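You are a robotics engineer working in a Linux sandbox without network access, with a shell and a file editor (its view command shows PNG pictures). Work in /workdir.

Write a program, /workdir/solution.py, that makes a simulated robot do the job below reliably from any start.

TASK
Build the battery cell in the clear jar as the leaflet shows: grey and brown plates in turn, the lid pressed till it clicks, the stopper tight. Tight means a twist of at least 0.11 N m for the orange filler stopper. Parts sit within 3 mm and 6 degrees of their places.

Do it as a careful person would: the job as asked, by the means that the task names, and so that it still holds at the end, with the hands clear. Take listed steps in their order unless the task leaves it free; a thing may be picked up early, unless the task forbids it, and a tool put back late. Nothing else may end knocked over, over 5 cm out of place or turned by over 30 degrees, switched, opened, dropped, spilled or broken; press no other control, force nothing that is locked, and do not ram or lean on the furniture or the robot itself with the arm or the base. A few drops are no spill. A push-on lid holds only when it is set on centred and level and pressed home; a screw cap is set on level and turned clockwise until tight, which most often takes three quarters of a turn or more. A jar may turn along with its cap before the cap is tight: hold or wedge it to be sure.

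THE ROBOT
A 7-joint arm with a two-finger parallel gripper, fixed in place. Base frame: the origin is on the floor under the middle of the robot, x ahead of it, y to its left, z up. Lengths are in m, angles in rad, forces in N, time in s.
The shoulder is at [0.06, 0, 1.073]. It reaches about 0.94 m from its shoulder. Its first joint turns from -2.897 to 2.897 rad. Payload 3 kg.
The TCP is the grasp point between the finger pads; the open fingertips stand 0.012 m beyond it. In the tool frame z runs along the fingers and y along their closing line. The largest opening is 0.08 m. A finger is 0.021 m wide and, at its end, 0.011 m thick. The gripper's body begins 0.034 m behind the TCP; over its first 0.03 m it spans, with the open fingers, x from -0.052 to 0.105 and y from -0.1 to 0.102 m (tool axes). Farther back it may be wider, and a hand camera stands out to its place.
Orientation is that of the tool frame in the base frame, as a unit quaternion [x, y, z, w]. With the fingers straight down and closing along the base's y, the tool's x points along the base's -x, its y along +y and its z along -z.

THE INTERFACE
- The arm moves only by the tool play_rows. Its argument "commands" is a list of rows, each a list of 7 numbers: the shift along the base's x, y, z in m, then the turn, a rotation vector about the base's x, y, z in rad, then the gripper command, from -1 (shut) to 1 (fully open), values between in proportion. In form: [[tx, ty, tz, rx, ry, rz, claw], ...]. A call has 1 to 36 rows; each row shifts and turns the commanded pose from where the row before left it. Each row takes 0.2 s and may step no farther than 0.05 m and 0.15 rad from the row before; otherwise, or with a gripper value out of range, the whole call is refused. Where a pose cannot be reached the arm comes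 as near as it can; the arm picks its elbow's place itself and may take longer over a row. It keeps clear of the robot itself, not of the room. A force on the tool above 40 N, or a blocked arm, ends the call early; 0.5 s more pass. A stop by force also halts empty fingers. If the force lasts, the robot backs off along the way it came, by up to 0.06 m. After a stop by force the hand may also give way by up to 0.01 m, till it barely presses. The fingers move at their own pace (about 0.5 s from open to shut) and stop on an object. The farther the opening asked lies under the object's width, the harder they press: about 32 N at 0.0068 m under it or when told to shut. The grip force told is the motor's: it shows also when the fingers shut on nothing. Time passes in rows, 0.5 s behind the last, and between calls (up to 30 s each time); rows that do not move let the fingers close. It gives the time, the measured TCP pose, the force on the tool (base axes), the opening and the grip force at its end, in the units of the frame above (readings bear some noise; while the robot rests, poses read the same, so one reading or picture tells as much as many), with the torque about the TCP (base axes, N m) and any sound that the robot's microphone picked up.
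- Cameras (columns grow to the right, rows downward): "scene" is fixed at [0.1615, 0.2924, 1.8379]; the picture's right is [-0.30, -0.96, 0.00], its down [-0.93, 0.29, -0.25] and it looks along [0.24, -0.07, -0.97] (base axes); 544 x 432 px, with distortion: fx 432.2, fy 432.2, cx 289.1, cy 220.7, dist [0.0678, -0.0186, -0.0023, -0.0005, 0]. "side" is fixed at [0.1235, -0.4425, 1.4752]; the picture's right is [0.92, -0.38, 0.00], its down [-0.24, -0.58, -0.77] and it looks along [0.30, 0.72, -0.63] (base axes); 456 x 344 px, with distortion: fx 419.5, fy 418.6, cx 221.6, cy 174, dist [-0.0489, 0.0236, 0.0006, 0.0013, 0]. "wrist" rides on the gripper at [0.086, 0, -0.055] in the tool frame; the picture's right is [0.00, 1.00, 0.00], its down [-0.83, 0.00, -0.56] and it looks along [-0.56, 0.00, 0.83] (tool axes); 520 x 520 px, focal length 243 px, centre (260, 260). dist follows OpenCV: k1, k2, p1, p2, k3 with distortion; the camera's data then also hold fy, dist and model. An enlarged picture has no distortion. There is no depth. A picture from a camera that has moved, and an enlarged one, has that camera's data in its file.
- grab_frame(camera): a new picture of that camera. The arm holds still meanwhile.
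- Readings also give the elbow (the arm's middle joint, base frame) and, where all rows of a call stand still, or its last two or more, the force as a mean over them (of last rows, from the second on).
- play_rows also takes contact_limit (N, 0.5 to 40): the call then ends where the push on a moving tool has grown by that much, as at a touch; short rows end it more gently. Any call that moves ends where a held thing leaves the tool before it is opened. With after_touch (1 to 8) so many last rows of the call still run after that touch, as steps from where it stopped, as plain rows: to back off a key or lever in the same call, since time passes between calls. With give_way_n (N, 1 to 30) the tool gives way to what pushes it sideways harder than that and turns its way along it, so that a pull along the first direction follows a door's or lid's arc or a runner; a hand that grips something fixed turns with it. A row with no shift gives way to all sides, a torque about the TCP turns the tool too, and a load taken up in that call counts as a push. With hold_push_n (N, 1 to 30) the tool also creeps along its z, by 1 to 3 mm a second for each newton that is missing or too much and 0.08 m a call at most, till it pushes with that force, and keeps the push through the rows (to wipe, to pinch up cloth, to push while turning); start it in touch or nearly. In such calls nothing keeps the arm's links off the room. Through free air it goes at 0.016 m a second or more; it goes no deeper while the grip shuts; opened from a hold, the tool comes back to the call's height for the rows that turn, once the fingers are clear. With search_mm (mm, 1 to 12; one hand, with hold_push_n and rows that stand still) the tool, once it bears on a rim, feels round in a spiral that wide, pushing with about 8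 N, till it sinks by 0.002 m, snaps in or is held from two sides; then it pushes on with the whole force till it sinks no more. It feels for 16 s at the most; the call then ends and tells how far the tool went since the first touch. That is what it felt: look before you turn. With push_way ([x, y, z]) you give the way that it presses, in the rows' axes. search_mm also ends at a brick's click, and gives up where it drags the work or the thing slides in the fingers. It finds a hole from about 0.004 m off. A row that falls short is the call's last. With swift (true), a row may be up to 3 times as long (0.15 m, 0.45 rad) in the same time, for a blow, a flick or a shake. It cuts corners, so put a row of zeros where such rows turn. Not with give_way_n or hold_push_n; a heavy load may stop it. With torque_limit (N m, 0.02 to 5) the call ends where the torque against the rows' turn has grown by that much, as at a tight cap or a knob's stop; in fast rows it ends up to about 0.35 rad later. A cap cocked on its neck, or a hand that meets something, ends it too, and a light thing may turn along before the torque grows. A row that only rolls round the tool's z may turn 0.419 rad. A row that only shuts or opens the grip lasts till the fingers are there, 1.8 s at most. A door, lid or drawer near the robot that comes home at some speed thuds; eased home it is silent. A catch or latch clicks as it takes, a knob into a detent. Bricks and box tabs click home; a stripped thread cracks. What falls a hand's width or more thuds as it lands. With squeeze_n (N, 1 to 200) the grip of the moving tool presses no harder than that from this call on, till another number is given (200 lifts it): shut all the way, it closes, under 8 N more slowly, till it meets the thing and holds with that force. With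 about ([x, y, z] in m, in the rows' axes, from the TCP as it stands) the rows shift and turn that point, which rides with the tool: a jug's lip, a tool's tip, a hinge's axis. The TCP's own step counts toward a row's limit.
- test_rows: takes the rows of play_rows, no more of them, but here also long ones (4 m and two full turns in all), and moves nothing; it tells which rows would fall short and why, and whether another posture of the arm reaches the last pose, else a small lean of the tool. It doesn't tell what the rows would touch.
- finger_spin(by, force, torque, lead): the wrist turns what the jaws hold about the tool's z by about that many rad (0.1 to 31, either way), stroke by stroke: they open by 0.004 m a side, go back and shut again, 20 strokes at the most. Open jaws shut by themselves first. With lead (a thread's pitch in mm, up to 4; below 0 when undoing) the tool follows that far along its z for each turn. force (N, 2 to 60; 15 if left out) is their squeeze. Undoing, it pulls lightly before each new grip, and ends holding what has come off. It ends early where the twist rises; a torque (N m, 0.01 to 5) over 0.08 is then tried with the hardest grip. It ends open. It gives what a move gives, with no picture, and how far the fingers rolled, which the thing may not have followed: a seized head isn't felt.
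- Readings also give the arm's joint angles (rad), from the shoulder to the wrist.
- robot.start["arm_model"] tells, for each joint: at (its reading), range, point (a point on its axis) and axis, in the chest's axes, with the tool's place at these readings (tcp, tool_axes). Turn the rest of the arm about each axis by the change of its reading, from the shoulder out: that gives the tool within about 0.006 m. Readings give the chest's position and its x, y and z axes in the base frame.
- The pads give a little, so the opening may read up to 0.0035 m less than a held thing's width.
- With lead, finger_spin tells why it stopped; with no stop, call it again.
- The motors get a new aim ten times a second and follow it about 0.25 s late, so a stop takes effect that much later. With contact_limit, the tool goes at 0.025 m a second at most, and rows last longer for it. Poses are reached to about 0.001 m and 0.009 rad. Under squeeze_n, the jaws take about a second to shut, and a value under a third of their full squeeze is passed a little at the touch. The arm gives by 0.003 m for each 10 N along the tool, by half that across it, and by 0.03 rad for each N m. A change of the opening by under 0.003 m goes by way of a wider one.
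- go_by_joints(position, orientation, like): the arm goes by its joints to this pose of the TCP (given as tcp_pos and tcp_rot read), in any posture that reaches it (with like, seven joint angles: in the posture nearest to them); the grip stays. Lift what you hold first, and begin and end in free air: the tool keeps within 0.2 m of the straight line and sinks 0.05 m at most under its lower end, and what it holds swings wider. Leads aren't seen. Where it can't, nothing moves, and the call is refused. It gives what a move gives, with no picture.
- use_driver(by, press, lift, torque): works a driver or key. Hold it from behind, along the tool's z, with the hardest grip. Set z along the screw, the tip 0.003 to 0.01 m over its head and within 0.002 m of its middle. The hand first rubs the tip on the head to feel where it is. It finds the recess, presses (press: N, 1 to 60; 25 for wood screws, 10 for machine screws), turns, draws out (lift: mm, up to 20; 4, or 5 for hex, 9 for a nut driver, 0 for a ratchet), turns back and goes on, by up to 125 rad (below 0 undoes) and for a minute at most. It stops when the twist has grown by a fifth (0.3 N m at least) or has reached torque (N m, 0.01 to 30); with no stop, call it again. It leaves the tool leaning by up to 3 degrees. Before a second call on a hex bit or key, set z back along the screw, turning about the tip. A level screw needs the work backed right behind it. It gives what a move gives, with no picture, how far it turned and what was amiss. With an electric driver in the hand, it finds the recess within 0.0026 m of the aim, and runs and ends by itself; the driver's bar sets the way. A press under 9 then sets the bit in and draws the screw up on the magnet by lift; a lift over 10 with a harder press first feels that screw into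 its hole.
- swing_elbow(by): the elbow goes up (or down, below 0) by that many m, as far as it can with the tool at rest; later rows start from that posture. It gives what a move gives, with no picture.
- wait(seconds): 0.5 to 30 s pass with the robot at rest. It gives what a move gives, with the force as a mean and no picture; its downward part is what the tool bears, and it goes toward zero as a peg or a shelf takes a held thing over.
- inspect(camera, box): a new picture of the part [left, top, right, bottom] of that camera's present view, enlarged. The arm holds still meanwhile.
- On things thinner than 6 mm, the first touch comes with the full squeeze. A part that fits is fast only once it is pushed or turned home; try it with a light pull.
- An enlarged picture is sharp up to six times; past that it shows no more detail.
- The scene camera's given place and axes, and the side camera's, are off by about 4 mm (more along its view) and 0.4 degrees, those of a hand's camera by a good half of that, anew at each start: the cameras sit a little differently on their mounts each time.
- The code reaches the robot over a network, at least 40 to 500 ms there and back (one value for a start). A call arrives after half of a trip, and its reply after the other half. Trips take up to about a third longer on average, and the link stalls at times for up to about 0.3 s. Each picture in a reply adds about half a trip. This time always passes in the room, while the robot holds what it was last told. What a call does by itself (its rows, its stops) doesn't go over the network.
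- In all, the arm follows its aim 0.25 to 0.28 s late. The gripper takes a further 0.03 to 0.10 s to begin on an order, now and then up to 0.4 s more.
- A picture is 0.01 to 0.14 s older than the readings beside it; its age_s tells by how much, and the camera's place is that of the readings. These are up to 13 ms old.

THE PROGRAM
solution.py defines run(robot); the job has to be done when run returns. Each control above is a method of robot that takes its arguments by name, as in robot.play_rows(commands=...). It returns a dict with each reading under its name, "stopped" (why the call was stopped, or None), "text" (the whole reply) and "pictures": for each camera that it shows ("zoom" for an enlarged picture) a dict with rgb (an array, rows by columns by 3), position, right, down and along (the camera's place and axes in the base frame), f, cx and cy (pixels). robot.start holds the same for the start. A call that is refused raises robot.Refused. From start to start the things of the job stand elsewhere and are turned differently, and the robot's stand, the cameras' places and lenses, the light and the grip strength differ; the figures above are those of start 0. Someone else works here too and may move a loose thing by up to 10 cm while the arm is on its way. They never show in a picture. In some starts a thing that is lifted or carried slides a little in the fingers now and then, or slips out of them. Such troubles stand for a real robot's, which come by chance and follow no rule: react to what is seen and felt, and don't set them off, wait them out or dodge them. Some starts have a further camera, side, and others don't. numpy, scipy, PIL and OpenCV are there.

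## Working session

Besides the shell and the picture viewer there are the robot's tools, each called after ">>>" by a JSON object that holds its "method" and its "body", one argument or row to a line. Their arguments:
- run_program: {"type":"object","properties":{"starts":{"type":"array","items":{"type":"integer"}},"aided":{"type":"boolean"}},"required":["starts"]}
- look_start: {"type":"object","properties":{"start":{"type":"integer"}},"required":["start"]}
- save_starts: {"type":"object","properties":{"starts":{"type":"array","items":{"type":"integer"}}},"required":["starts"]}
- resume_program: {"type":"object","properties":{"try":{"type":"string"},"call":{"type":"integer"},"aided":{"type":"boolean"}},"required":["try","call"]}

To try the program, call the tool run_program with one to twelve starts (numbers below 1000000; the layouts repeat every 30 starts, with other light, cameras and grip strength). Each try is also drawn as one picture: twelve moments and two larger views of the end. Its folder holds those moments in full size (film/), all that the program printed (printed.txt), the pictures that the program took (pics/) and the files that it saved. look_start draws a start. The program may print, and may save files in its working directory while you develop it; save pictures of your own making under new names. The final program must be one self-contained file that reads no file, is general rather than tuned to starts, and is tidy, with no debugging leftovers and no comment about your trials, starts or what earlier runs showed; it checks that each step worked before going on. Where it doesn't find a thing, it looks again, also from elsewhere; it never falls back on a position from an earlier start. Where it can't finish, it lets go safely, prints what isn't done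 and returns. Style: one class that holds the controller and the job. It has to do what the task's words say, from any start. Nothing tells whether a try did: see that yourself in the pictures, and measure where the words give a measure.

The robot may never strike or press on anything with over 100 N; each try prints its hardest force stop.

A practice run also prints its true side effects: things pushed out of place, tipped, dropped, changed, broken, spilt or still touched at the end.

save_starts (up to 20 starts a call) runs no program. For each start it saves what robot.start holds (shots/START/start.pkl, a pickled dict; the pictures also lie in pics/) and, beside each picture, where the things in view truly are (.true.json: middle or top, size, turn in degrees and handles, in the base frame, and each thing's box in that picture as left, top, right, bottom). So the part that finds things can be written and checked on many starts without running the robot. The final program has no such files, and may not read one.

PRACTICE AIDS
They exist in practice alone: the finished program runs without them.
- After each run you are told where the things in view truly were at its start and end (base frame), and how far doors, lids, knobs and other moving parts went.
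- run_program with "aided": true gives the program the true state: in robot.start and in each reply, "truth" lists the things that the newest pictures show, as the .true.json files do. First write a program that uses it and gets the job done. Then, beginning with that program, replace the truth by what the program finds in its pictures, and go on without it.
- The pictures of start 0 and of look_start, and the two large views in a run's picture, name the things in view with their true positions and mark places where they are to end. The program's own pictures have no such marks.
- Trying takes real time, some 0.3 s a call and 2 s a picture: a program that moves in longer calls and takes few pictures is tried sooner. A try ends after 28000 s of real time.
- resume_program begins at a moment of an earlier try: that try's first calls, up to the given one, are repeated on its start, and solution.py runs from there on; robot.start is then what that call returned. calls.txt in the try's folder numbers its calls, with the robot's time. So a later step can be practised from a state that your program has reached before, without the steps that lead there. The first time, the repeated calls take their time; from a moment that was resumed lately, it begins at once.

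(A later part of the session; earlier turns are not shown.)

>>> {"method": "run_program", "body": {
  "starts": [261,262,263,264,265,266,267,268,269,270,271,272]
}}

```text
start 261: the program ran to its end; ended at 606 s after 284 calls; force stops 0; side effects: none; picture: runs/056_start261/film.png
truly, at the start (base frame, m): grey negative plate middle [0.481, 0.519, 0.794], turned -109.0 degrees; grey negative plate middle [0.519, 0.506, 0.794], turned -109.0 degrees; grey negative plate middle [0.557, 0.493, 0.794], turned -109.0 degrees; grey negative plate middle [0.595, 0.481, 0.794], turned -109.0 degrees; grey negative plate middle [0.632, 0.468, 0.794], turned -109.0 degrees; long post strap middle [0.742, 0.553, 0.758], turned -33.0 degrees; brown positive plate middle [0.592, 0.06, 0.794], turned -75.0 degrees; brown positive plate middle [0.631, 0.07, 0.794], turned -75.0 degrees; brown positive plate middle [0.669, 0.08, 0.794], turned -75.0 degrees; brown positive plate middle [0.708, 0.09, 0.794], turned -75.0 degrees; short post strap middle [0.418, 0.027, 0.758], turned 167.0 degrees; black cell lid middle [0.747, 0.393, 0.767], turned 2.0 degrees; orange filler stopper middle [0.432, 0.288, 0.754], turned -141.0 degrees; clear cell jar middle [0.56, 0.3, 0.792], turned -90.0 degrees
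truly, at the end (base frame, m): grey negative plate middle [0.593, 0.301, 0.808], turned -90.0 degrees; grey negative plate middle [0.577, 0.301, 0.808], turned -90.0 degrees; grey negative plate middle [0.56, 0.301, 0.808], turned -90.0 degrees; grey negative plate middle [0.544, 0.301, 0.808], turned -90.0 degrees; grey negative plate middle [0.529, 0.301, 0.808], turned -90.0 degrees; long post strap middle [0.56, 0.327, 0.867], turned -90.0 degrees; brown positive plate middle [0.585, 0.301, 0.808], turned -90.0 degrees; brown positive plate middle [0.568, 0.301, 0.808], turned -90.0 degrees; brown positive plate middle [0.552, 0.301, 0.808], turned -90.0 degrees; brown positive plate middle [0.536, 0.301, 0.808], turned -90.0 degrees; short post strap middle [0.561, 0.277, 0.867], turned -90.0 degrees; black cell lid middle [0.56, 0.3, 0.854], turned -90.0 degrees; orange filler stopper middle [0.56, 0.3, 0.887], turned -81.0 degrees; clear cell jar middle [0.56, 0.3, 0.792], turned -90.0 degrees

start 262: the program ran to its end; ended at 946 s after 405 calls; force stops 0; side effects: cl vent is still touched; picture: runs/056_start262/film.png
truly, at the start (base frame, m): grey negative plate middle [0.064, 0.541, 0.794], turned -56.0 degrees; grey negative plate middle [0.097, 0.563, 0.794], turned -56.0 degrees; grey negative plate middle [0.131, 0.586, 0.794], turned -56.0 degrees; grey negative plate middle [0.164, 0.608, 0.794], turned -56.0 degrees; grey negative plate middle [0.197, 0.63, 0.794], turned -56.0 degrees; long post strap middle [0.285, 0.735, 0.758], turned -68.0 degrees; brown positive plate middle [0.432, 0.198, 0.794], turned -57.0 degrees; brown positive plate middle [0.466, 0.22, 0.794], turned -57.0 degrees; brown positive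 plate middle [0.499, 0.242, 0.794], turned -57.0 degrees; brown positive plate middle [0.532, 0.265, 0.794], turned -57.0 degrees; short post strap middle [0.578, 0.416, 0.758], turned -89.0 degrees; black cell lid middle [0.36, 0.646, 0.767], turned 46.0 degrees; orange filler stopper middle [0.277, 0.549, 0.754], turned -75.0 degrees; clear cell jar middle [0.325, 0.467, 0.792], turned -45.0 degrees; grey plate board middle [0.131, 0.586, 0.753], turned -56.0 degrees
truly, at the end (base frame, m): grey negative plate middle [0.348, 0.49, 0.808], turned -45.0 degrees; grey negative plate middle [0.336, 0.479, 0.808], turned -45.0 degrees; grey negative plate middle [0.325, 0.467, 0.808], turned -45.0 degrees; grey negative plate middle [0.314, 0.456, 0.808], turned -45.0 degrees; grey negative plate middle [0.303, 0.445, 0.808], turned -45.0 degrees; long post strap middle [0.308, 0.486, 0.867], turned -45.0 degrees; brown positive plate middle [0.342, 0.484, 0.808], turned -45.0 degrees; brown positive plate middle [0.331, 0.473, 0.808], turned -45.0 degrees; brown positive plate middle [0.319, 0.461, 0.808], turned -45.0 degrees; brown positive plate middle [0.308, 0.451, 0.808], turned -45.0 degrees; short post strap middle [0.342, 0.449, 0.867], turned -45.0 degrees; black cell lid middle [0.325, 0.467, 0.854], turned -45.0 degrees; orange filler stopper middle [0.278, 0.549, 0.8], turned -75.0 degrees; clear cell jar middle [0.325, 0.467, 0.792], turned -45.0 degrees; grey plate board middle [0.131, 0.586, 0.753], turned -56.0 degrees; vent rest middle [0.484, 0.513, 0.748], turned -45.0 degrees

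start 263: the program ran to its end; ended at 698 s after 366 calls; force stops 0; side effects: none; picture: runs/056_start263/film.png
truly, at the start (base frame, m): grey negative plate middle [0.047, 0.531, 0.794], turned -59.0 degrees; grey negative plate middle [0.081, 0.552, 0.794], turned -59.0 degrees; grey negative plate middle [0.116, 0.573, 0.794], turned -59.0 degrees; grey negative plate middle [0.15, 0.593, 0.794], turned -59.0 degrees; grey negative plate middle [0.184, 0.614, 0.794], turned -59.0 degrees; long post strap middle [0.166, 0.839, 0.758], turned 154.0 degrees; brown positive plate middle [0.47, 0.319, 0.794], turned -25.0 degrees; brown positive plate middle [0.487, 0.355, 0.794], turned -25.0 degrees; brown positive plate middle [0.504, 0.391, 0.794], turned -25.0 degrees; brown positive plate middle [0.522, 0.427, 0.794], turned -25.0 degrees; short post strap middle [0.265, 0.338, 0.758], turned 88.0 degrees; black cell lid middle [0.325, 0.624, 0.767], turned 123.0 degrees; orange filler stopper middle [0.384, 0.252, 0.754], turned 44.0 degrees; clear cell jar middle [0.255, 0.467, 0.792], turned -45.0 degrees; vent rest middle [0.414, 0.513, 0.748], turned -45.0 degrees; grey plate board middle [0.116, 0.573, 0.753], turned -59.0 degrees
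truly, at the end (base frame, m): grey negative plate middle [0.278, 0.489, 0.808], turned -45.0 degrees; grey negative plate middle [0.267, 0.477, 0.808], turned -45.0 degrees; grey negative plate middle [0.256, 0.466, 0.808], turned -45.0 degrees; grey negative plate middle [0.244, 0.455, 0.808], turned -45.0 degrees; grey negative plate middle [0.233, 0.444, 0.808], turned -45.0 degrees; long post strap middle [0.238, 0.485, 0.867], turned 135.0 degrees; brown positive plate middle [0.272, 0.483, 0.808], turned -45.0 degrees; brown positive plate middle [0.261, 0.472, 0.808], turned -45.0 degrees; brown positive plate middle [0.25, 0.461, 0.808], turned -45.0 degrees; brown positive plate middle [0.239, 0.45, 0.808], turned -45.0 degrees; short post strap middle [0.273, 0.449, 0.867], turned 135.0 degrees; black cell lid middle [0.255, 0.467, 0.853], turned -45.0 degrees; orange filler stopper middle [0.255, 0.467, 0.887], turned 124.0 degrees; clear cell jar middle [0.255, 0.467, 0.792], turned -45.0 degrees; grey plate board middle [0.116, 0.573, 0.753], turned -59.0 degrees

start 264: the program ran to its end; ended at 594 s after 272 calls; force stops 0; side effects: none; picture: runs/056_start264/film.png
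truly, at the start (base frame, m): grey negative plate middle [0.419, 0.484, 0.794], turned -103.0 degrees; grey negative plate middle [0.458, 0.475, 0.794], turned -103.0 degrees; grey negative plate middle [0.497, 0.466, 0.794], turned -103.0 degrees; grey negative plate middle [0.536, 0.457, 0.794], turned -103.0 degrees; grey negative plate middle [0.575, 0.448, 0.794], turned -103.0 degrees; long post strap middle [0.595, 0.335, 0.758], turned 90.0 degrees; brown positive plate middle [0.65, -0.026, 0.794], turned -89.0 degrees; brown positive plate middle [0.69, -0.025, 0.794], turned -89.0 degrees; brown positive plate middle [0.73, -0.025, 0.794], turned -89.0 degrees; brown positive plate middle [0.77, -0.025, 0.794], turned -89.0 degrees; short post strap middle [0.57, -0.078, 0.758], turned 125.0 degrees; black cell lid middle [0.728, 0.292, 0.767], turned 45.0 degrees; orange filler stopper middle [0.424, 0.344, 0.754], turned 35.0 degrees; clear cell jar middle [0.56, 0.2, 0.792], turned -90.0 degrees
truly, at the end (base frame, m): grey negative plate middle [0.592, 0.201, 0.808], turned -90.0 degrees; grey negative plate middle [0.576, 0.201, 0.808], turned -90.0 degrees; grey negative plate middle [0.56, 0.201, 0.808], turned -90.0 degrees; grey negative plate middle [0.544, 0.201, 0.808], turned -90.0 degrees; grey negative plate middle [0.528, 0.201, 0.808], turned -90.0 degrees; long post strap middle [0.56, 0.226, 0.867], turned 90.0 degrees; brown positive plate middle [0.584, 0.201, 0.808], turned -90.0 degrees; brown positive plate middle [0.568, 0.201, 0.808], turned -90.0 degrees; brown positive plate middle [0.552, 0.201, 0.808], turned -90.0 degrees; brown positive plate middle [0.536, 0.201, 0.808], turned -90.0 degrees; short post strap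 middle [0.559, 0.176, 0.867], turned 89.0 degrees; black cell lid middle [0.56, 0.2, 0.854], turned -91.0 degrees; orange filler stopper middle [0.56, 0.2, 0.887], turned 68.0 degrees; clear cell jar middle [0.56, 0.2, 0.792], turned -90.0 degrees

start 265: the program ran to its end; ended at 629 s after 286 calls; force stops 0; side effects: none; picture: runs/056_start265/film.png
truly, at the start (base frame, m): grey negative plate middle [0.151, 0.465, 0.794], turned -17.0 degrees; grey negative plate middle [0.163, 0.503, 0.794], turned -17.0 degrees; grey negative plate middle [0.175, 0.541, 0.794], turned -17.0 degrees; grey negative plate middle [0.187, 0.579, 0.794], turned -17.0 degrees; grey negative plate middle [0.199, 0.617, 0.794], turned -17.0 degrees; long post strap middle [0.097, 0.834, 0.758], turned 128.0 degrees; brown positive plate middle [0.464, 0.217, 0.794], turned -55.0 degrees; brown positive plate middle [0.497, 0.24, 0.794], turned -55.0 degrees; brown positive plate middle [0.529, 0.263, 0.794], turned -55.0 degrees; brown positive plate middle [0.562, 0.286, 0.794], turned -55.0 degrees; short post strap middle [0.549, 0.43, 0.758], turned 96.0 degrees; black cell lid middle [0.374, 0.671, 0.767], turned 69.0 degrees; orange filler stopper middle [0.414, 0.544, 0.754], turned -104.0 degrees; grey plate board middle [0.175, 0.541, 0.753], turned -17.0 degrees; clear cell jar middle [0.325, 0.467, 0.792], turned -45.0 degrees
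truly, at the end (base frame, m): grey negative plate middle [0.348, 0.49, 0.808], turned -45.0 degrees; grey negative plate middle [0.337, 0.478, 0.808], turned -45.0 degrees; grey negative plate middle [0.325, 0.467, 0.808], turned -45.0 degrees; grey negative plate middle [0.315, 0.456, 0.808], turned -45.0 degrees; grey negative plate middle [0.303, 0.444, 0.808], turned -45.0 degrees; long post strap middle [0.308, 0.485, 0.867], turned 135.0 degrees; brown positive plate middle [0.342, 0.484, 0.808], turned -45.0 degrees; brown positive plate middle [0.331, 0.472, 0.808], turned -45.0 degrees; brown positive plate middle [0.32, 0.461, 0.808], turned -45.0 degrees; brown positive plate middle [0.308, 0.45, 0.808], turned -45.0 degrees; short post strap middle [0.343, 0.449, 0.867], turned 135.0 degrees; black cell lid middle [0.326, 0.466, 0.853], turned -45.0 degrees; orange filler stopper middle [0.326, 0.466, 0.887], turned -168.0 degrees; clear cell jar middle [0.326, 0.467, 0.792], turned -45.0 degrees; grey plate board middle [0.175, 0.541, 0.753], turned -17.0 degrees

start 266: the program ran to its end; ended at 716 s after 342 calls; force stops 0; side effects: none; picture: runs/056_start266/film.png
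truly, at the start (base frame, m): grey negative plate middle [0.005, 0.695, 0.794], turned -29.0 degrees; grey negative plate middle [0.024, 0.73, 0.794], turned -29.0 degrees; grey negative plate middle [0.044, 0.765, 0.794], turned -29.0 degrees; grey negative plate middle [0.063, 0.8, 0.794], turned -29.0 degrees; grey negative plate middle [0.083, 0.835, 0.794], turned -29.0 degrees; long post strap middle [0.127, 0.676, 0.758], turned -63.0 degrees; brown positive plate middle [0.37, 0.452, 0.794], turned -76.0 degrees; brown positive plate middle [0.409, 0.461, 0.794], turned -76.0 degrees; brown positive plate middle [0.448, 0.471, 0.794], turned -76.0 degrees; brown positive plate middle [0.487, 0.481, 0.794], turned -76.0 degrees; short post strap middle [0.595, 0.308, 0.758], turned -20.0 degrees; black cell lid middle [0.292, 0.799, 0.767], turned 153.0 degrees; orange filler stopper middle [0.137, 0.575, 0.754], turned 179.0 degrees; clear cell jar middle [0.255, 0.608, 0.792], turned -45.0 degrees
truly, at the end (base frame, m): grey negative plate middle [0.278, 0.63, 0.808], turned -45.0 degrees; grey negative plate middle [0.266, 0.619, 0.808], turned -45.0 degrees; grey negative plate middle [0.255, 0.608, 0.808], turned -45.0 degrees; grey negative plate middle [0.243, 0.596, 0.808], turned -45.0 degrees; grey negative plate middle [0.232, 0.585, 0.808], turned -45.0 degrees; long post strap middle [0.238, 0.625, 0.867], turned -45.0 degrees; brown positive plate middle [0.272, 0.625, 0.808], turned -45.0 degrees; brown positive plate middle [0.26, 0.613, 0.808], turned -45.0 degrees; brown positive plate middle [0.249, 0.601, 0.808], turned -45.0 degrees; brown positive plate middle [0.237, 0.591, 0.808], turned -45.0 degrees; short post strap middle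 [0.273, 0.59, 0.867], turned 134.0 degrees; black cell lid middle [0.255, 0.608, 0.854], turned -46.0 degrees; orange filler stopper middle [0.255, 0.608, 0.887], turned -103.0 degrees; clear cell jar middle [0.255, 0.608, 0.792], turned -45.0 degrees

start 267: the program ran to its end; ended at 566 s after 276 calls; force stops 0; side effects: none; picture: runs/056_start267/film.png
truly, at the start (base frame, m): grey negative plate middle [0.358, 0.357, 0.794], turned -94.0 degrees; grey negative plate middle [0.398, 0.354, 0.794], turned -94.0 degrees; grey negative plate middle [0.438, 0.351, 0.794], turned -94.0 degrees; grey negative plate middle [0.477, 0.348, 0.794], turned -94.0 degrees; grey negative plate middle [0.517, 0.345, 0.794], turned -94.0 degrees; long post strap middle [0.47, 0.55, 0.758], turned -156.0 degrees; brown positive plate middle [0.498, -0.098, 0.794], turned -107.0 degrees; brown positive plate middle [0.537, -0.11, 0.794], turned -107.0 degrees; brown positive plate middle [0.575, -0.121, 0.794], turned -107.0 degrees; brown positive plate middle [0.613, -0.133, 0.794], turned -107.0 degrees; short post strap middle [0.379, -0.077, 0.758], turned 117.0 degrees; black cell lid middle [0.63, 0.266, 0.767], turned -62.0 degrees; orange filler stopper middle [0.619, 0.144, 0.754], turned 107.0 degrees; brown plate board middle [0.556, -0.116, 0.753], turned -107.0 degrees; vent rest middle [0.605, 0.02, 0.748], turned -90.0 degrees; clear cell jar middle [0.46, 0.1, 0.792], turned -90.0 degrees
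truly, at the end (base frame, m): grey negative plate middle [0.492, 0.099, 0.808], turned -90.0 degrees; grey negative plate middle [0.476, 0.1, 0.808], turned -90.0 degrees; grey negative plate middle [0.459, 0.1, 0.808], turned -90.0 degrees; grey negative plate middle [0.444, 0.1, 0.808], turned -90.0 degrees; grey negative plate middle [0.427, 0.1, 0.808], turned -90.0 degrees; long post strap middle [0.46, 0.124, 0.867], turned 90.0 degrees; brown positive plate middle [0.484, 0.1, 0.808], turned -90.0 degrees; brown positive plate middle [0.468, 0.1, 0.808], turned -90.0 degrees; brown positive plate middle [0.451, 0.1, 0.808], turned -90.0 degrees; brown positive plate middle [0.435, 0.1, 0.808], turned -90.0 degrees; short post strap middle [0.46, 0.075, 0.867], turned 90.0 degrees; black cell lid middle [0.46, 0.1, 0.855], turned -90.0 degrees; orange filler stopper middle [0.46, 0.1, 0.888], turned 145.0 degrees; clear cell jar middle [0.46, 0.1, 0.792], turned -90.0 degrees; vent rest middle [0.605, 0.02, 0.748], turned -90.0 degrees

start 268: the program ran to its end; ended at 599 s after 282 calls; force stops 0; side effects: none; picture: runs/056_start268/film.png
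truly, at the start (base frame, m): grey negative plate middle [0.54, 0.44, 0.794], turned -90.0 degrees; grey negative plate middle [0.58, 0.44, 0.794], turned -90.0 degrees; grey negative plate middle [0.62, 0.44, 0.794], turned -90.0 degrees; grey negative plate middle [0.66, 0.44, 0.794], turned -90.0 degrees; grey negative plate middle [0.7, 0.44, 0.794], turned -90.0 degrees; long post strap middle [0.576, 0.537, 0.758], turned -68.0 degrees; brown positive plate middle [0.51, -0.006, 0.794], turned -81.0 degrees; brown positive plate middle [0.549, 0.0, 0.794], turned -81.0 degrees; brown positive plate middle [0.589, 0.007, 0.794], turned -81.0 degrees; brown positive plate middle [0.628, 0.013, 0.794], turned -81.0 degrees; short post strap middle [0.522, -0.117, 0.758], turned -73.0 degrees; black cell lid middle [0.781, 0.292, 0.767], turned 25.0 degrees; orange filler stopper middle [0.686, -0.223, 0.754], turned -36.0 degrees; brown plate board middle [0.569, 0.003, 0.753], turned -81.0 degrees
truly, at the end (base frame, m): grey negative plate middle [0.643, 0.2, 0.808], turned -90.0 degrees; grey negative plate middle [0.626, 0.201, 0.808], turned -90.0 degrees; grey negative plate middle [0.61, 0.201, 0.808], turned -90.0 degrees; grey negative plate middle [0.594, 0.201, 0.808], turned -90.0 degrees; grey negative plate middle [0.578, 0.2, 0.808], turned -90.0 degrees; long post strap middle [0.61, 0.225, 0.867], turned -90.0 degrees; brown positive plate middle [0.634, 0.201, 0.808], turned -90.0 degrees; brown positive plate middle [0.618, 0.201, 0.808], turned -90.0 degrees; brown positive plate middle [0.602, 0.201, 0.808], turned -90.0 degrees; brown positive plate middle [0.586, 0.2, 0.808], turned -90.0 degrees; short post strap middle [0.61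, 0.176, 0.867], turned -90.0 degrees; black cell lid middle [0.61, 0.2, 0.853], turned -90.0 degrees; orange filler stopper middle [0.61, 0.2, 0.887], turned 38.0 degrees; clear cell jar middle [0.61, 0.2, 0.792], turned -90.0 degrees; brown plate board middle [0.569, 0.004, 0.753], turned -81.0 degrees

start 269: the program ran to its end; ended at 739 s after 315 calls; force stops 0; side effects: none; picture: runs/056_start269/film.png
truly, at the start (base frame, m): grey negative plate middle [0.018, 0.501, 0.794], turned -42.0 degrees; grey negative plate middle [0.044, 0.531, 0.794], turned -42.0 degrees; grey negative plate middle [0.071, 0.561, 0.794], turned -42.0 degrees; grey negative plate middle [0.098, 0.59, 0.794], turned -42.0 degrees; grey negative plate middle [0.125, 0.62, 0.794], turned -42.0 degrees; long post strap middle [-0.092, 0.773, 0.758], turned -62.0 degrees; brown positive plate middle [0.323, 0.201, 0.794], turned -36.0 degrees; brown positive plate middle [0.346, 0.233, 0.794], turned -36.0 degrees; brown positive plate middle [0.37, 0.266, 0.794], turned -36.0 degrees; brown positive plate middle [0.393, 0.298, 0.794], turned -36.0 degrees; short post strap middle [0.592, 0.405, 0.758], turned 67.0 degrees; black cell lid middle [0.19, 0.34, 0.767], turned 55.0 degrees; orange filler stopper middle [0.365, 0.642, 0.754], turned 134.0 degrees; clear cell jar middle [0.255, 0.467, 0.792], turned -45.0 degrees; brown plate board middle [0.358, 0.249, 0.753], turned -36.0 degrees; vent rest middle [0.414, 0.513, 0.748], turned -45.0 degrees
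truly, at the end (base frame, m): grey negative plate middle [0.277, 0.49, 0.808], turned -45.0 degrees; grey negative plate middle [0.265, 0.478, 0.808], turned -45.0 degrees; grey negative plate middle [0.254, 0.467, 0.808], turned -45.0 degrees; grey negative plate middle [0.243, 0.456, 0.808], turned -45.0 degrees; grey negative plate middle [0.232, 0.445, 0.808], turned -45.0 degrees; long post strap middle [0.236, 0.485, 0.867], turned -45.0 degrees; brown positive plate middle [0.271, 0.484, 0.808], turned -45.0 degrees; brown positive plate middle [0.26, 0.473, 0.808], turned -45.0 degrees; brown positive plate middle [0.249, 0.461, 0.808], turned -45.0 degrees; brown positive plate middle [0.238, 0.45, 0.808], turned -45.0 degrees; short post strap middle [0.272, 0.45, 0.867], turned 135.0 degrees; black cell lid middle [0.254, 0.466, 0.854], turned -45.0 degrees; orange filler stopper middle [0.254, 0.466, 0.887], turned 159.0 degrees; clear cell jar middle [0.255, 0.467, 0.792], turned -45.0 degrees; brown plate board middle [0.358, 0.249, 0.753], turned -36.0 degrees

start 270: the program ran to its end; ended at 896 s after 421 calls; force stops 0; side effects: none; picture: runs/056_start270/film.png
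truly, at the start (base frame, m): grey negative plate middle [0.325, 0.494, 0.794], turned -107.0 degrees; grey negative plate middle [0.364, 0.482, 0.794], turned -107.0 degrees; grey negative plate middle [0.402, 0.47, 0.794], turned -107.0 degrees; grey negative plate middle [0.44, 0.458, 0.794], turned -107.0 degrees; grey negative plate middle [0.478, 0.446, 0.794], turned -107.0 degrees; long post strap middle [0.658, 0.623, 0.758], turned -113.0 degrees; brown positive plate middle [0.4, -0.024, 0.794], turned -104.0 degrees; brown positive plate middle [0.438, -0.034, 0.794], turned -104.0 degrees; brown positive plate middle [0.477, -0.044, 0.794], turned -104.0 degrees; brown positive plate middle [0.516, -0.054, 0.794], turned -104.0 degrees; short post strap middle [0.331, 0.217, 0.758], turned -96.0 degrees; black cell lid middle [0.742, 0.04, 0.767], turned 116.0 degrees; orange filler stopper middle [0.611, 0.173, 0.754], turned 15.0 degrees; grey plate board middle [0.402, 0.47, 0.753], turned -107.0 degrees; clear cell jar middle [0.46, 0.25, 0.792], turned -90.0 degrees
truly, at the end (base frame, m): grey negative plate middle [0.492, 0.25, 0.808], turned -90.0 degrees; grey negative plate middle [0.476, 0.25, 0.808], turned -90.0 degrees; grey negative plate middle [0.461, 0.25, 0.808], turned -90.0 degrees; grey negative plate middle [0.444, 0.25, 0.808], turned -90.0 degrees; grey negative plate middle [0.428, 0.251, 0.808], turned -90.0 degrees; long post strap middle [0.461, 0.275, 0.867], turned 90.0 degrees; brown positive plate middle [0.484, 0.25, 0.808], turned -90.0 degrees; brown positive plate middle [0.468, 0.25, 0.808], turned -90.0 degrees; brown positive plate middle [0.453, 0.25, 0.808], turned -90.0 degrees; brown positive plate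 middle [0.436, 0.25, 0.808], turned -90.0 degrees; short post strap middle [0.461, 0.226, 0.867], turned -90.0 degrees; black cell lid middle [0.46, 0.25, 0.854], turned -90.0 degrees; orange filler stopper middle [0.46, 0.25, 0.887], turned 155.0 degrees; clear cell jar middle [0.46, 0.25, 0.792], turned -90.0 degrees

start 271: the program ran to its end; ended at 696 s after 289 calls; force stops 0; side effects: none; picture: runs/056_start271/film.png
truly, at the start (base frame, m): grey negative plate middle [0.078, 0.669, 0.794], turned -63.0 degrees; grey negative plate middle [0.113, 0.688, 0.794], turned -63.0 degrees; grey negative plate middle [0.149, 0.706, 0.794], turned -63.0 degrees; grey negative plate middle [0.184, 0.724, 0.794], turned -63.0 degrees; grey negative plate middle [0.22, 0.743, 0.794], turned -63.0 degrees; long post strap middle [0.076, 0.513, 0.758], turned -110.0 degrees; brown positive plate middle [0.476, 0.358, 0.794], turned -33.0 degrees; brown positive plate middle [0.498, 0.391, 0.794], turned -33.0 degrees; brown positive plate middle [0.52, 0.425, 0.794], turned -33.0 degrees; brown positive plate middle [0.541, 0.458, 0.794], turned -33.0 degrees; short post strap middle [0.442, 0.256, 0.758], turned -17.0 degrees; black cell lid middle [0.39, 0.659, 0.767], turned 154.0 degrees; orange filler stopper middle [0.381, 0.434, 0.754], turned -148.0 degrees; grey plate board middle [0.149, 0.706, 0.753], turned -63.0 degrees; clear cell jar middle [0.29, 0.502, 0.792], turned -45.0 degrees
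truly, at the end (base frame, m): grey negative plate middle [0.313, 0.525, 0.808], turned -45.0 degrees; grey negative plate middle [0.302, 0.514, 0.808], turned -45.0 degrees; grey negative plate middle [0.291, 0.502, 0.808], turned -45.0 degrees; grey negative plate middle [0.279, 0.491, 0.808], turned -45.0 degrees; grey negative plate middle [0.267, 0.48, 0.808], turned -45.0 degrees; long post strap middle [0.273, 0.52, 0.867], turned 134.0 degrees; brown positive plate middle [0.307, 0.52, 0.808], turned -45.0 degrees; brown positive plate middle [0.295, 0.509, 0.808], turned -45.0 degrees; brown positive plate middle [0.284, 0.498, 0.808], turned -45.0 degrees; brown positive plate middle [0.273, 0.486, 0.808], turned -45.0 degrees; short post strap middle [0.307, 0.486, 0.867], turned -46.0 degrees; black cell lid middle [0.29, 0.502, 0.854], turned -46.0 degrees; orange filler stopper middle [0.29, 0.502, 0.887], turned -170.0 degrees; clear cell jar middle [0.29, 0.502, 0.792], turned -45.0 degrees

start 272: the program ran to its end; ended at 780 s after 328 calls; force stops 0; side effects: none; picture: runs/056_start272/film.png
truly, at the start (base frame, m): grey negative plate middle [0.447, 0.362, 0.794], turned -66.0 degrees; grey negative plate middle [0.484, 0.378, 0.794], turned -66.0 degrees; grey negative plate middle [0.52, 0.395, 0.794], turned -66.0 degrees; grey negative plate middle [0.557, 0.411, 0.794], turned -66.0 degrees; grey negative plate middle [0.593, 0.427, 0.794], turned -66.0 degrees; long post strap middle [0.322, 0.304, 0.758], turned 81.0 degrees; brown positive plate middle [0.399, -0.014, 0.794], turned -112.0 degrees; brown positive plate middle [0.436, -0.029, 0.794], turned -112.0 degrees; brown positive plate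 middle [0.474, -0.044, 0.794], turned -112.0 degrees; brown positive plate middle [0.511, -0.058, 0.794], turned -112.0 degrees; short post strap middle [0.528, -0.215, 0.758], turned 38.0 degrees; black cell lid middle [0.607, 0.219, 0.767], turned 83.0 degrees; orange filler stopper middle [0.705, -0.05, 0.754], turned -1.0 degrees; brown plate board middle [0.455, -0.036, 0.753], turned -112.0 degrees
truly, at the end (base frame, m): grey negative plate middle [0.492, 0.149, 0.808], turned -90.0 degrees; grey negative plate middle [0.476, 0.149, 0.808], turned -91.0 degrees; grey negative plate middle [0.46, 0.149, 0.808], turned -90.0 degrees; grey negative plate middle [0.444, 0.15, 0.808], turned -90.0 degrees; grey negative plate middle [0.428, 0.15, 0.808], turned -90.0 degrees; long post strap middle [0.46, 0.175, 0.867], turned 89.0 degrees; brown positive plate middle [0.484, 0.149, 0.808], turned -90.0 degrees; brown positive plate middle [0.468, 0.15, 0.808], turned -90.0 degrees; brown positive plate middle [0.452, 0.151, 0.808], turned -90.0 degrees; brown positive plate middle [0.436, 0.15, 0.808], turned -90.0 degrees; short post strap middle [0.46, 0.126, 0.867], turned 89.0 degrees; black cell lid middle [0.46, 0.15, 0.854], turned -90.0 degrees; orange filler stopper middle [0.46, 0.15, 0.887], turned 51.0 degrees; clear cell jar middle [0.46, 0.15, 0.792], turned -90.0 degrees; vent rest middle [0.605, 0.07, 0.748], turned -90.0 degrees; brown plate board middle [0.455, -0.036, 0.753], turned -112.0 degrees
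```

```bash
cd /workdir; ./sq 056 30 | cut -c1-420; grep -v "  cand\|find " runs/056_start262/log.txt | sed -n '/INJECT mode 4/,$p' | cut -c1-200 | head -90
```

```text
== 056_start261 [76|424] HEARD snap;[87|552] INJECT mode 3;[87|561] HEARD pop;[87|561] INJECT pry 0.0047;[88|575] HEARD snap;The cell is built.;
== 056_start262 [35|199] HEARD thud;the brown plate 2 slipped out of the fingers.;the brown plate 2 had to be laid down.;[53|302] HEARD thud;the brown plate 2 had to be laid down.;the short strap slipped out of the fingers.;[123|696] INJECT mode 4;[124|708] INJECT unheard snap;16 there is no clear way.;Giving up, as there is no clear way. Not done: the stopper, tightening the stopp;16 there is no clear way.;The hand 
== 056_start263 the grey plate 3 slipped out of the fingers.;[88|457] HEARD snap;[102|613] INJECT mode 5;The cell is built.;
== 056_start264 [73|421] HEARD snap;[82|471] INJECT mode 0;The cell is built.;
== 056_start265 [77|450] HEARD snap;[88|570] INJECT mode 1;The cell is built.;
== 056_start266 the short strap slipped out of the fingers.;[89|495] HEARD snap;[100|610] INJECT mode 2;[100|624] INJECT pry 0.0;[100|636] INJECT pry 0.0;[100|650] INJECT pry 0.0;[100|666] INJECT pry 0.0;[100|682] INJECT pry 0.0001;The cell is built.;
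== 056_start267 [75|398] HEARD snap;[86|507] INJECT mode 3;[86|522] HEARD pop;[86|522] INJECT pry 0.0041;[87|537] HEARD snap;The cell is built.;
== 056_start268 [72|394] INJECT mode 4;[73|407] INJECT unheard snap;[85|509] INJECT mode 4;The cell is built.;
== 056_start269 [74|480] HEARD snap;[87|638] INJECT mode 5;The cell is built.;
== 056_start270 the grey plate 5 slipped out of the fingers.;the brown plate 1 slipped out of the fingers.;the grey plate 4 slipped out of the fingers.;the grey plate 1 slipped out of the fingers.;the lid slipped out of the fingers.;[119|659] HEARD snap;[136|780] INJECT mode 0;The cell is built.;
== 056_start271 [77|491] HEARD snap;[88|629] INJECT mode 1;The cell is built.;
== 056_start272 the lid slipped out of the fingers.;[88|560] HEARD snap;[99|684] INJECT mode 2;[99|700] INJECT unheard pop;[99|703] INJECT pry 0.0003;[99|703] INJECT unheard snap;[99|719] INJECT unheard pop;[99|722] INJECT pry 0.0032;[100|741] HEARD snap;The cell is built.;
[123|696] INJECT mode 4
[124|702] held lid [0.68, 0.62] 0.73 [-0.  -0.  -0.1  0.1 -0.2 -0. ]
[124|708] lower lid 6 1.2 [0.1 0.9 0.5] False
[124|708] INJECT unheard snap
[124|710] press 15 0.8801 [-1.4  0.1 -1.4] False
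[124|713] press 25 0.8801 [-0.8 -3.   2.2] False
[124|716] press 30 0.8792 [-0.3 -1.5  1.6] False
[125|719] confirm lid 0.64 0.65 [-0.4 -0.5  0.2 -0.4  0.2  0.1]
[125|719] seated lid [ 0.3  0.3  0.2  0.   0.2 -0.2]
[125|719] hemmed 8.0105 8.0105
[128|732] plan stopper 9.41 (0.0286, array([ 0.2,  0.4, -0.9]), 'lid')
[129|747] confirm stopper 0.66 0.94 [ 0.   0.1  0.6 -0.9 -0.2  2.3]
[130|750] confirm stopper 0.58 0.9 [-0.1  0.4  0.4 -0.4 -0.1  0.3]
[130|754] grip stopper 0.0275 [0.2 0.6 0.3 0.  0.1 0.2]
[131|756] held stopper [0.63, 0.54] 0.8 [ 0.1 -0.   0.1 -0.1  1.2  0.1]
[131|756] plan stopper 1.69 (0.0275, array([ 0.2,  0.4, -0.9]), 'lid')
Trying again, as there is no clear way.
[132|756] held stopper [0.6, 0.51] 0.8 [-0.   0.1  0.1  0.   0.2 -0. ]
[132|756] plan stopper 1.7 (0.0275, array([ 0.2,  0.4, -0.9]), 'lid')
Trying again, as there is no clear way.
[133|756] held stopper [0.61, 0.52] 0.8 [-0.1 -0.   0.1  0.   0.1  0. ]
[133|756] plan stopper 7.94 (0.0275, array([ 0.2,  0.4, -0.9]), 'base')
Trying again, as there is no clear way.
[134|756] held stopper [0.62, 0.52] 0.8 [-0.1 -0.   0.  -0.   0.  -0. ]
[134|756] plan stopper 7.94 (0.0275, array([ 0.2,  0.4, -0.9]), 'base')
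Trying again, as there is no clear way.
[135|756] held stopper [0.61, 0.52] 0.81 [-0.2 -0.   0.   0.  -0.3  0.1]
[135|756] plan stopper 7.91 (0.0275, array([ 0.2,  0.4, -0.9]), 'base')
Trying again, as there is no clear way.
[136|756] held stopper [0.6, 0.52] 0.81 [-0.   0.  -0.  -0.1 -0.1 -0. ]
[136|756] plan stopper 7.9 (0.0275, array([ 0.2,  0.4, -0.9]), 'base')
Trying again, as there is no clear way.
[137|756] held stopper [0.61, 0.51] 0.81 [-0.   0.   0.   0.  -0.1 -0. ]
[137|756] plan stopper 7.89 (0.0275, array([ 0.2,  0.4, -0.9]), 'base')
Trying again, as there is no clear way.
[138|756] held stopper [0.61, 0.53] 0.82 [-0. -0.  0. -0.  0. -0.]
[138|756] plan stopper 7.9 (0.0275, array([ 0.2,  0.4, -0.9]), 'base')
Trying again, as there is no clear way.
[139|756] held stopper [0.6, 0.51] 0.81 [-0.  0.  0. -0. -0. -0.]
[139|756] plan stopper 7.89 (0.0275, array([ 0.2,  0.4, -0.9]), 'base')
Trying again, as there is no clear way.
[140|756] held stopper [0.61, 0.52] 0.81 [-0.1 -0.1 -0.   0.  -0.1  0.1]
[140|756] plan stopper 7.89 (0.0275, array([ 0.2,  0.4, -0.9]), 'base')
Trying again, as there is no clear way.
[141|756] held stopper [0.6, 0.51] 0.8 [ 0.   0.  -0.   0.  -0.1 -0. ]
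[141|756] plan stopper 7.88 (0.0275, array([ 0.2,  0.4, -0.9]), 'base')
Trying again, as there is no clear way.
[142|756] held stopper [0.6, 0.52] 0.81 [ 0.  0. -0. -0.  0. -0.]
[142|756] plan stopper 7.88 (0.0275, array([ 0.2,  0.4, -0.9]), 'base')
Trying again, as there is no clear way.
[143|756] held stopper [0.6, 0.49] 0.8 [ 0.  -0.  -0.   0.1  0.  -0. ]
[143|756] plan stopper 7.89 (0.0275, array([ 0.2,  0.4, -0.9]), 'base')
Trying again, as there is no clear way.
[144|756] held stopper [0.61, 0.52] 0.81 [ 0. -0. -0.  0. -0. -0.]
[144|756] plan stopper 7.88 (0.0275, array([ 0.2,  0.4, -0.9]), 'base')
Trying again, as there is no clear way.
[145|756] held stopper [0.61, 0.51] 0.8 [ 0.1  0.   0.  -0.   0.4 -0. ]
[145|756] plan stopper 7.92 (0.0275, array([ 0.2,  0.4, -0.9]), 'base')
Trying again, as there is no clear way.
[146|756] held stopper [0.6, 0.5] 0.81 [-0.   0.  -0.  -0.  -0.2 -0. ]
[146|756] plan stopper 7.9 (0.0275, array([ 0.2,  0.4, -0.9]), 'base')
Trying again, as there is no clear way.
Giving up, as there is no clear way. Not done: the stopper, tightening the stopper.
[147|756] held stopper [0.61, 0.52] 0.8 [ 0.  -0.   0.  -0.   0.3 -0. ]
[147|756] plan stopper 7.93 (0.0275, array([ 0.2,  0.4, -0.9]), 'base')
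Trying again, as there is no clear way.
[148|756] held stopper [0.6, 0.49] 0.81 [-0.1  0.   0.  -0.  -0.3 -0. ]
[148|756] plan stopper 7.91 (0.0275, array([ 0.2,  0.4, -0.9]), 'base')
Trying again, as there is no clear way.
[149|756] held stopper [0.6, 0.52] 0.81 [-0.1 -0.1  0.   0.1 -0.1  0.1]
[149|756] plan stopper 7.9 (0.0275, array([ 0.2,  0.4, -0.9]), 'base')
Trying again, as there is no clear way.
[150|756] held stopper [0.61, 0.51] 0.81 [-0.   0.1  0.  -0.1 -0.  -0. ]
[150|756] plan stopper 7.89 (0.0275, array([ 0.2,  0.4, -0.9]), 'base')
Trying again, as there is no clear way.
[151|756] held stopper [0.6, 0.51] 0.81 [ 0.  0. -0. -0. -0. -0.]
[151|756] plan stopper 7.89 (0.0275, array([ 0.2,  0.4, -0.9]), 'base')
Trying again, as there is no clear way.
[152|756] held stopper [0.6, 0.51] 0.81 [-0.  -0.  -0.  -0.1 -0.  -0. ]
[152|756] plan stopper 7.89 (0.0275, array([ 0.2,  0.4, -0.9]), 'base')
Trying again, as there is no clear way.
[153|756] held stopper [0.6, 0.5] 0.81 [ 0. -0. -0.  0.  0. -0.]
[153|756] plan stopper 7.89 (0.0275, array([ 0.2,  0.4, -0.9]), 'base')
Trying again, as there is no clear way.
[154|756] held stopper [0.61, 0.5] 0.81 [-0.  0.  0.  0.  0. -0.]
[154|756] plan stopper 7.89 (0.0275, array([ 0.2,  0.4, -0.9]), 'base')
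Trying again, as there is no clear way.
[155|756] held stopper [0.6, 0.51] 0.8 [ 0.1 -0.  -0.   0.   0.  -0. ]
[155|756] plan stopper 7.89 (0.0275, array([ 0.2,  0.4, -0.9]), 'base')
Trying again, as there is no clear way.
```

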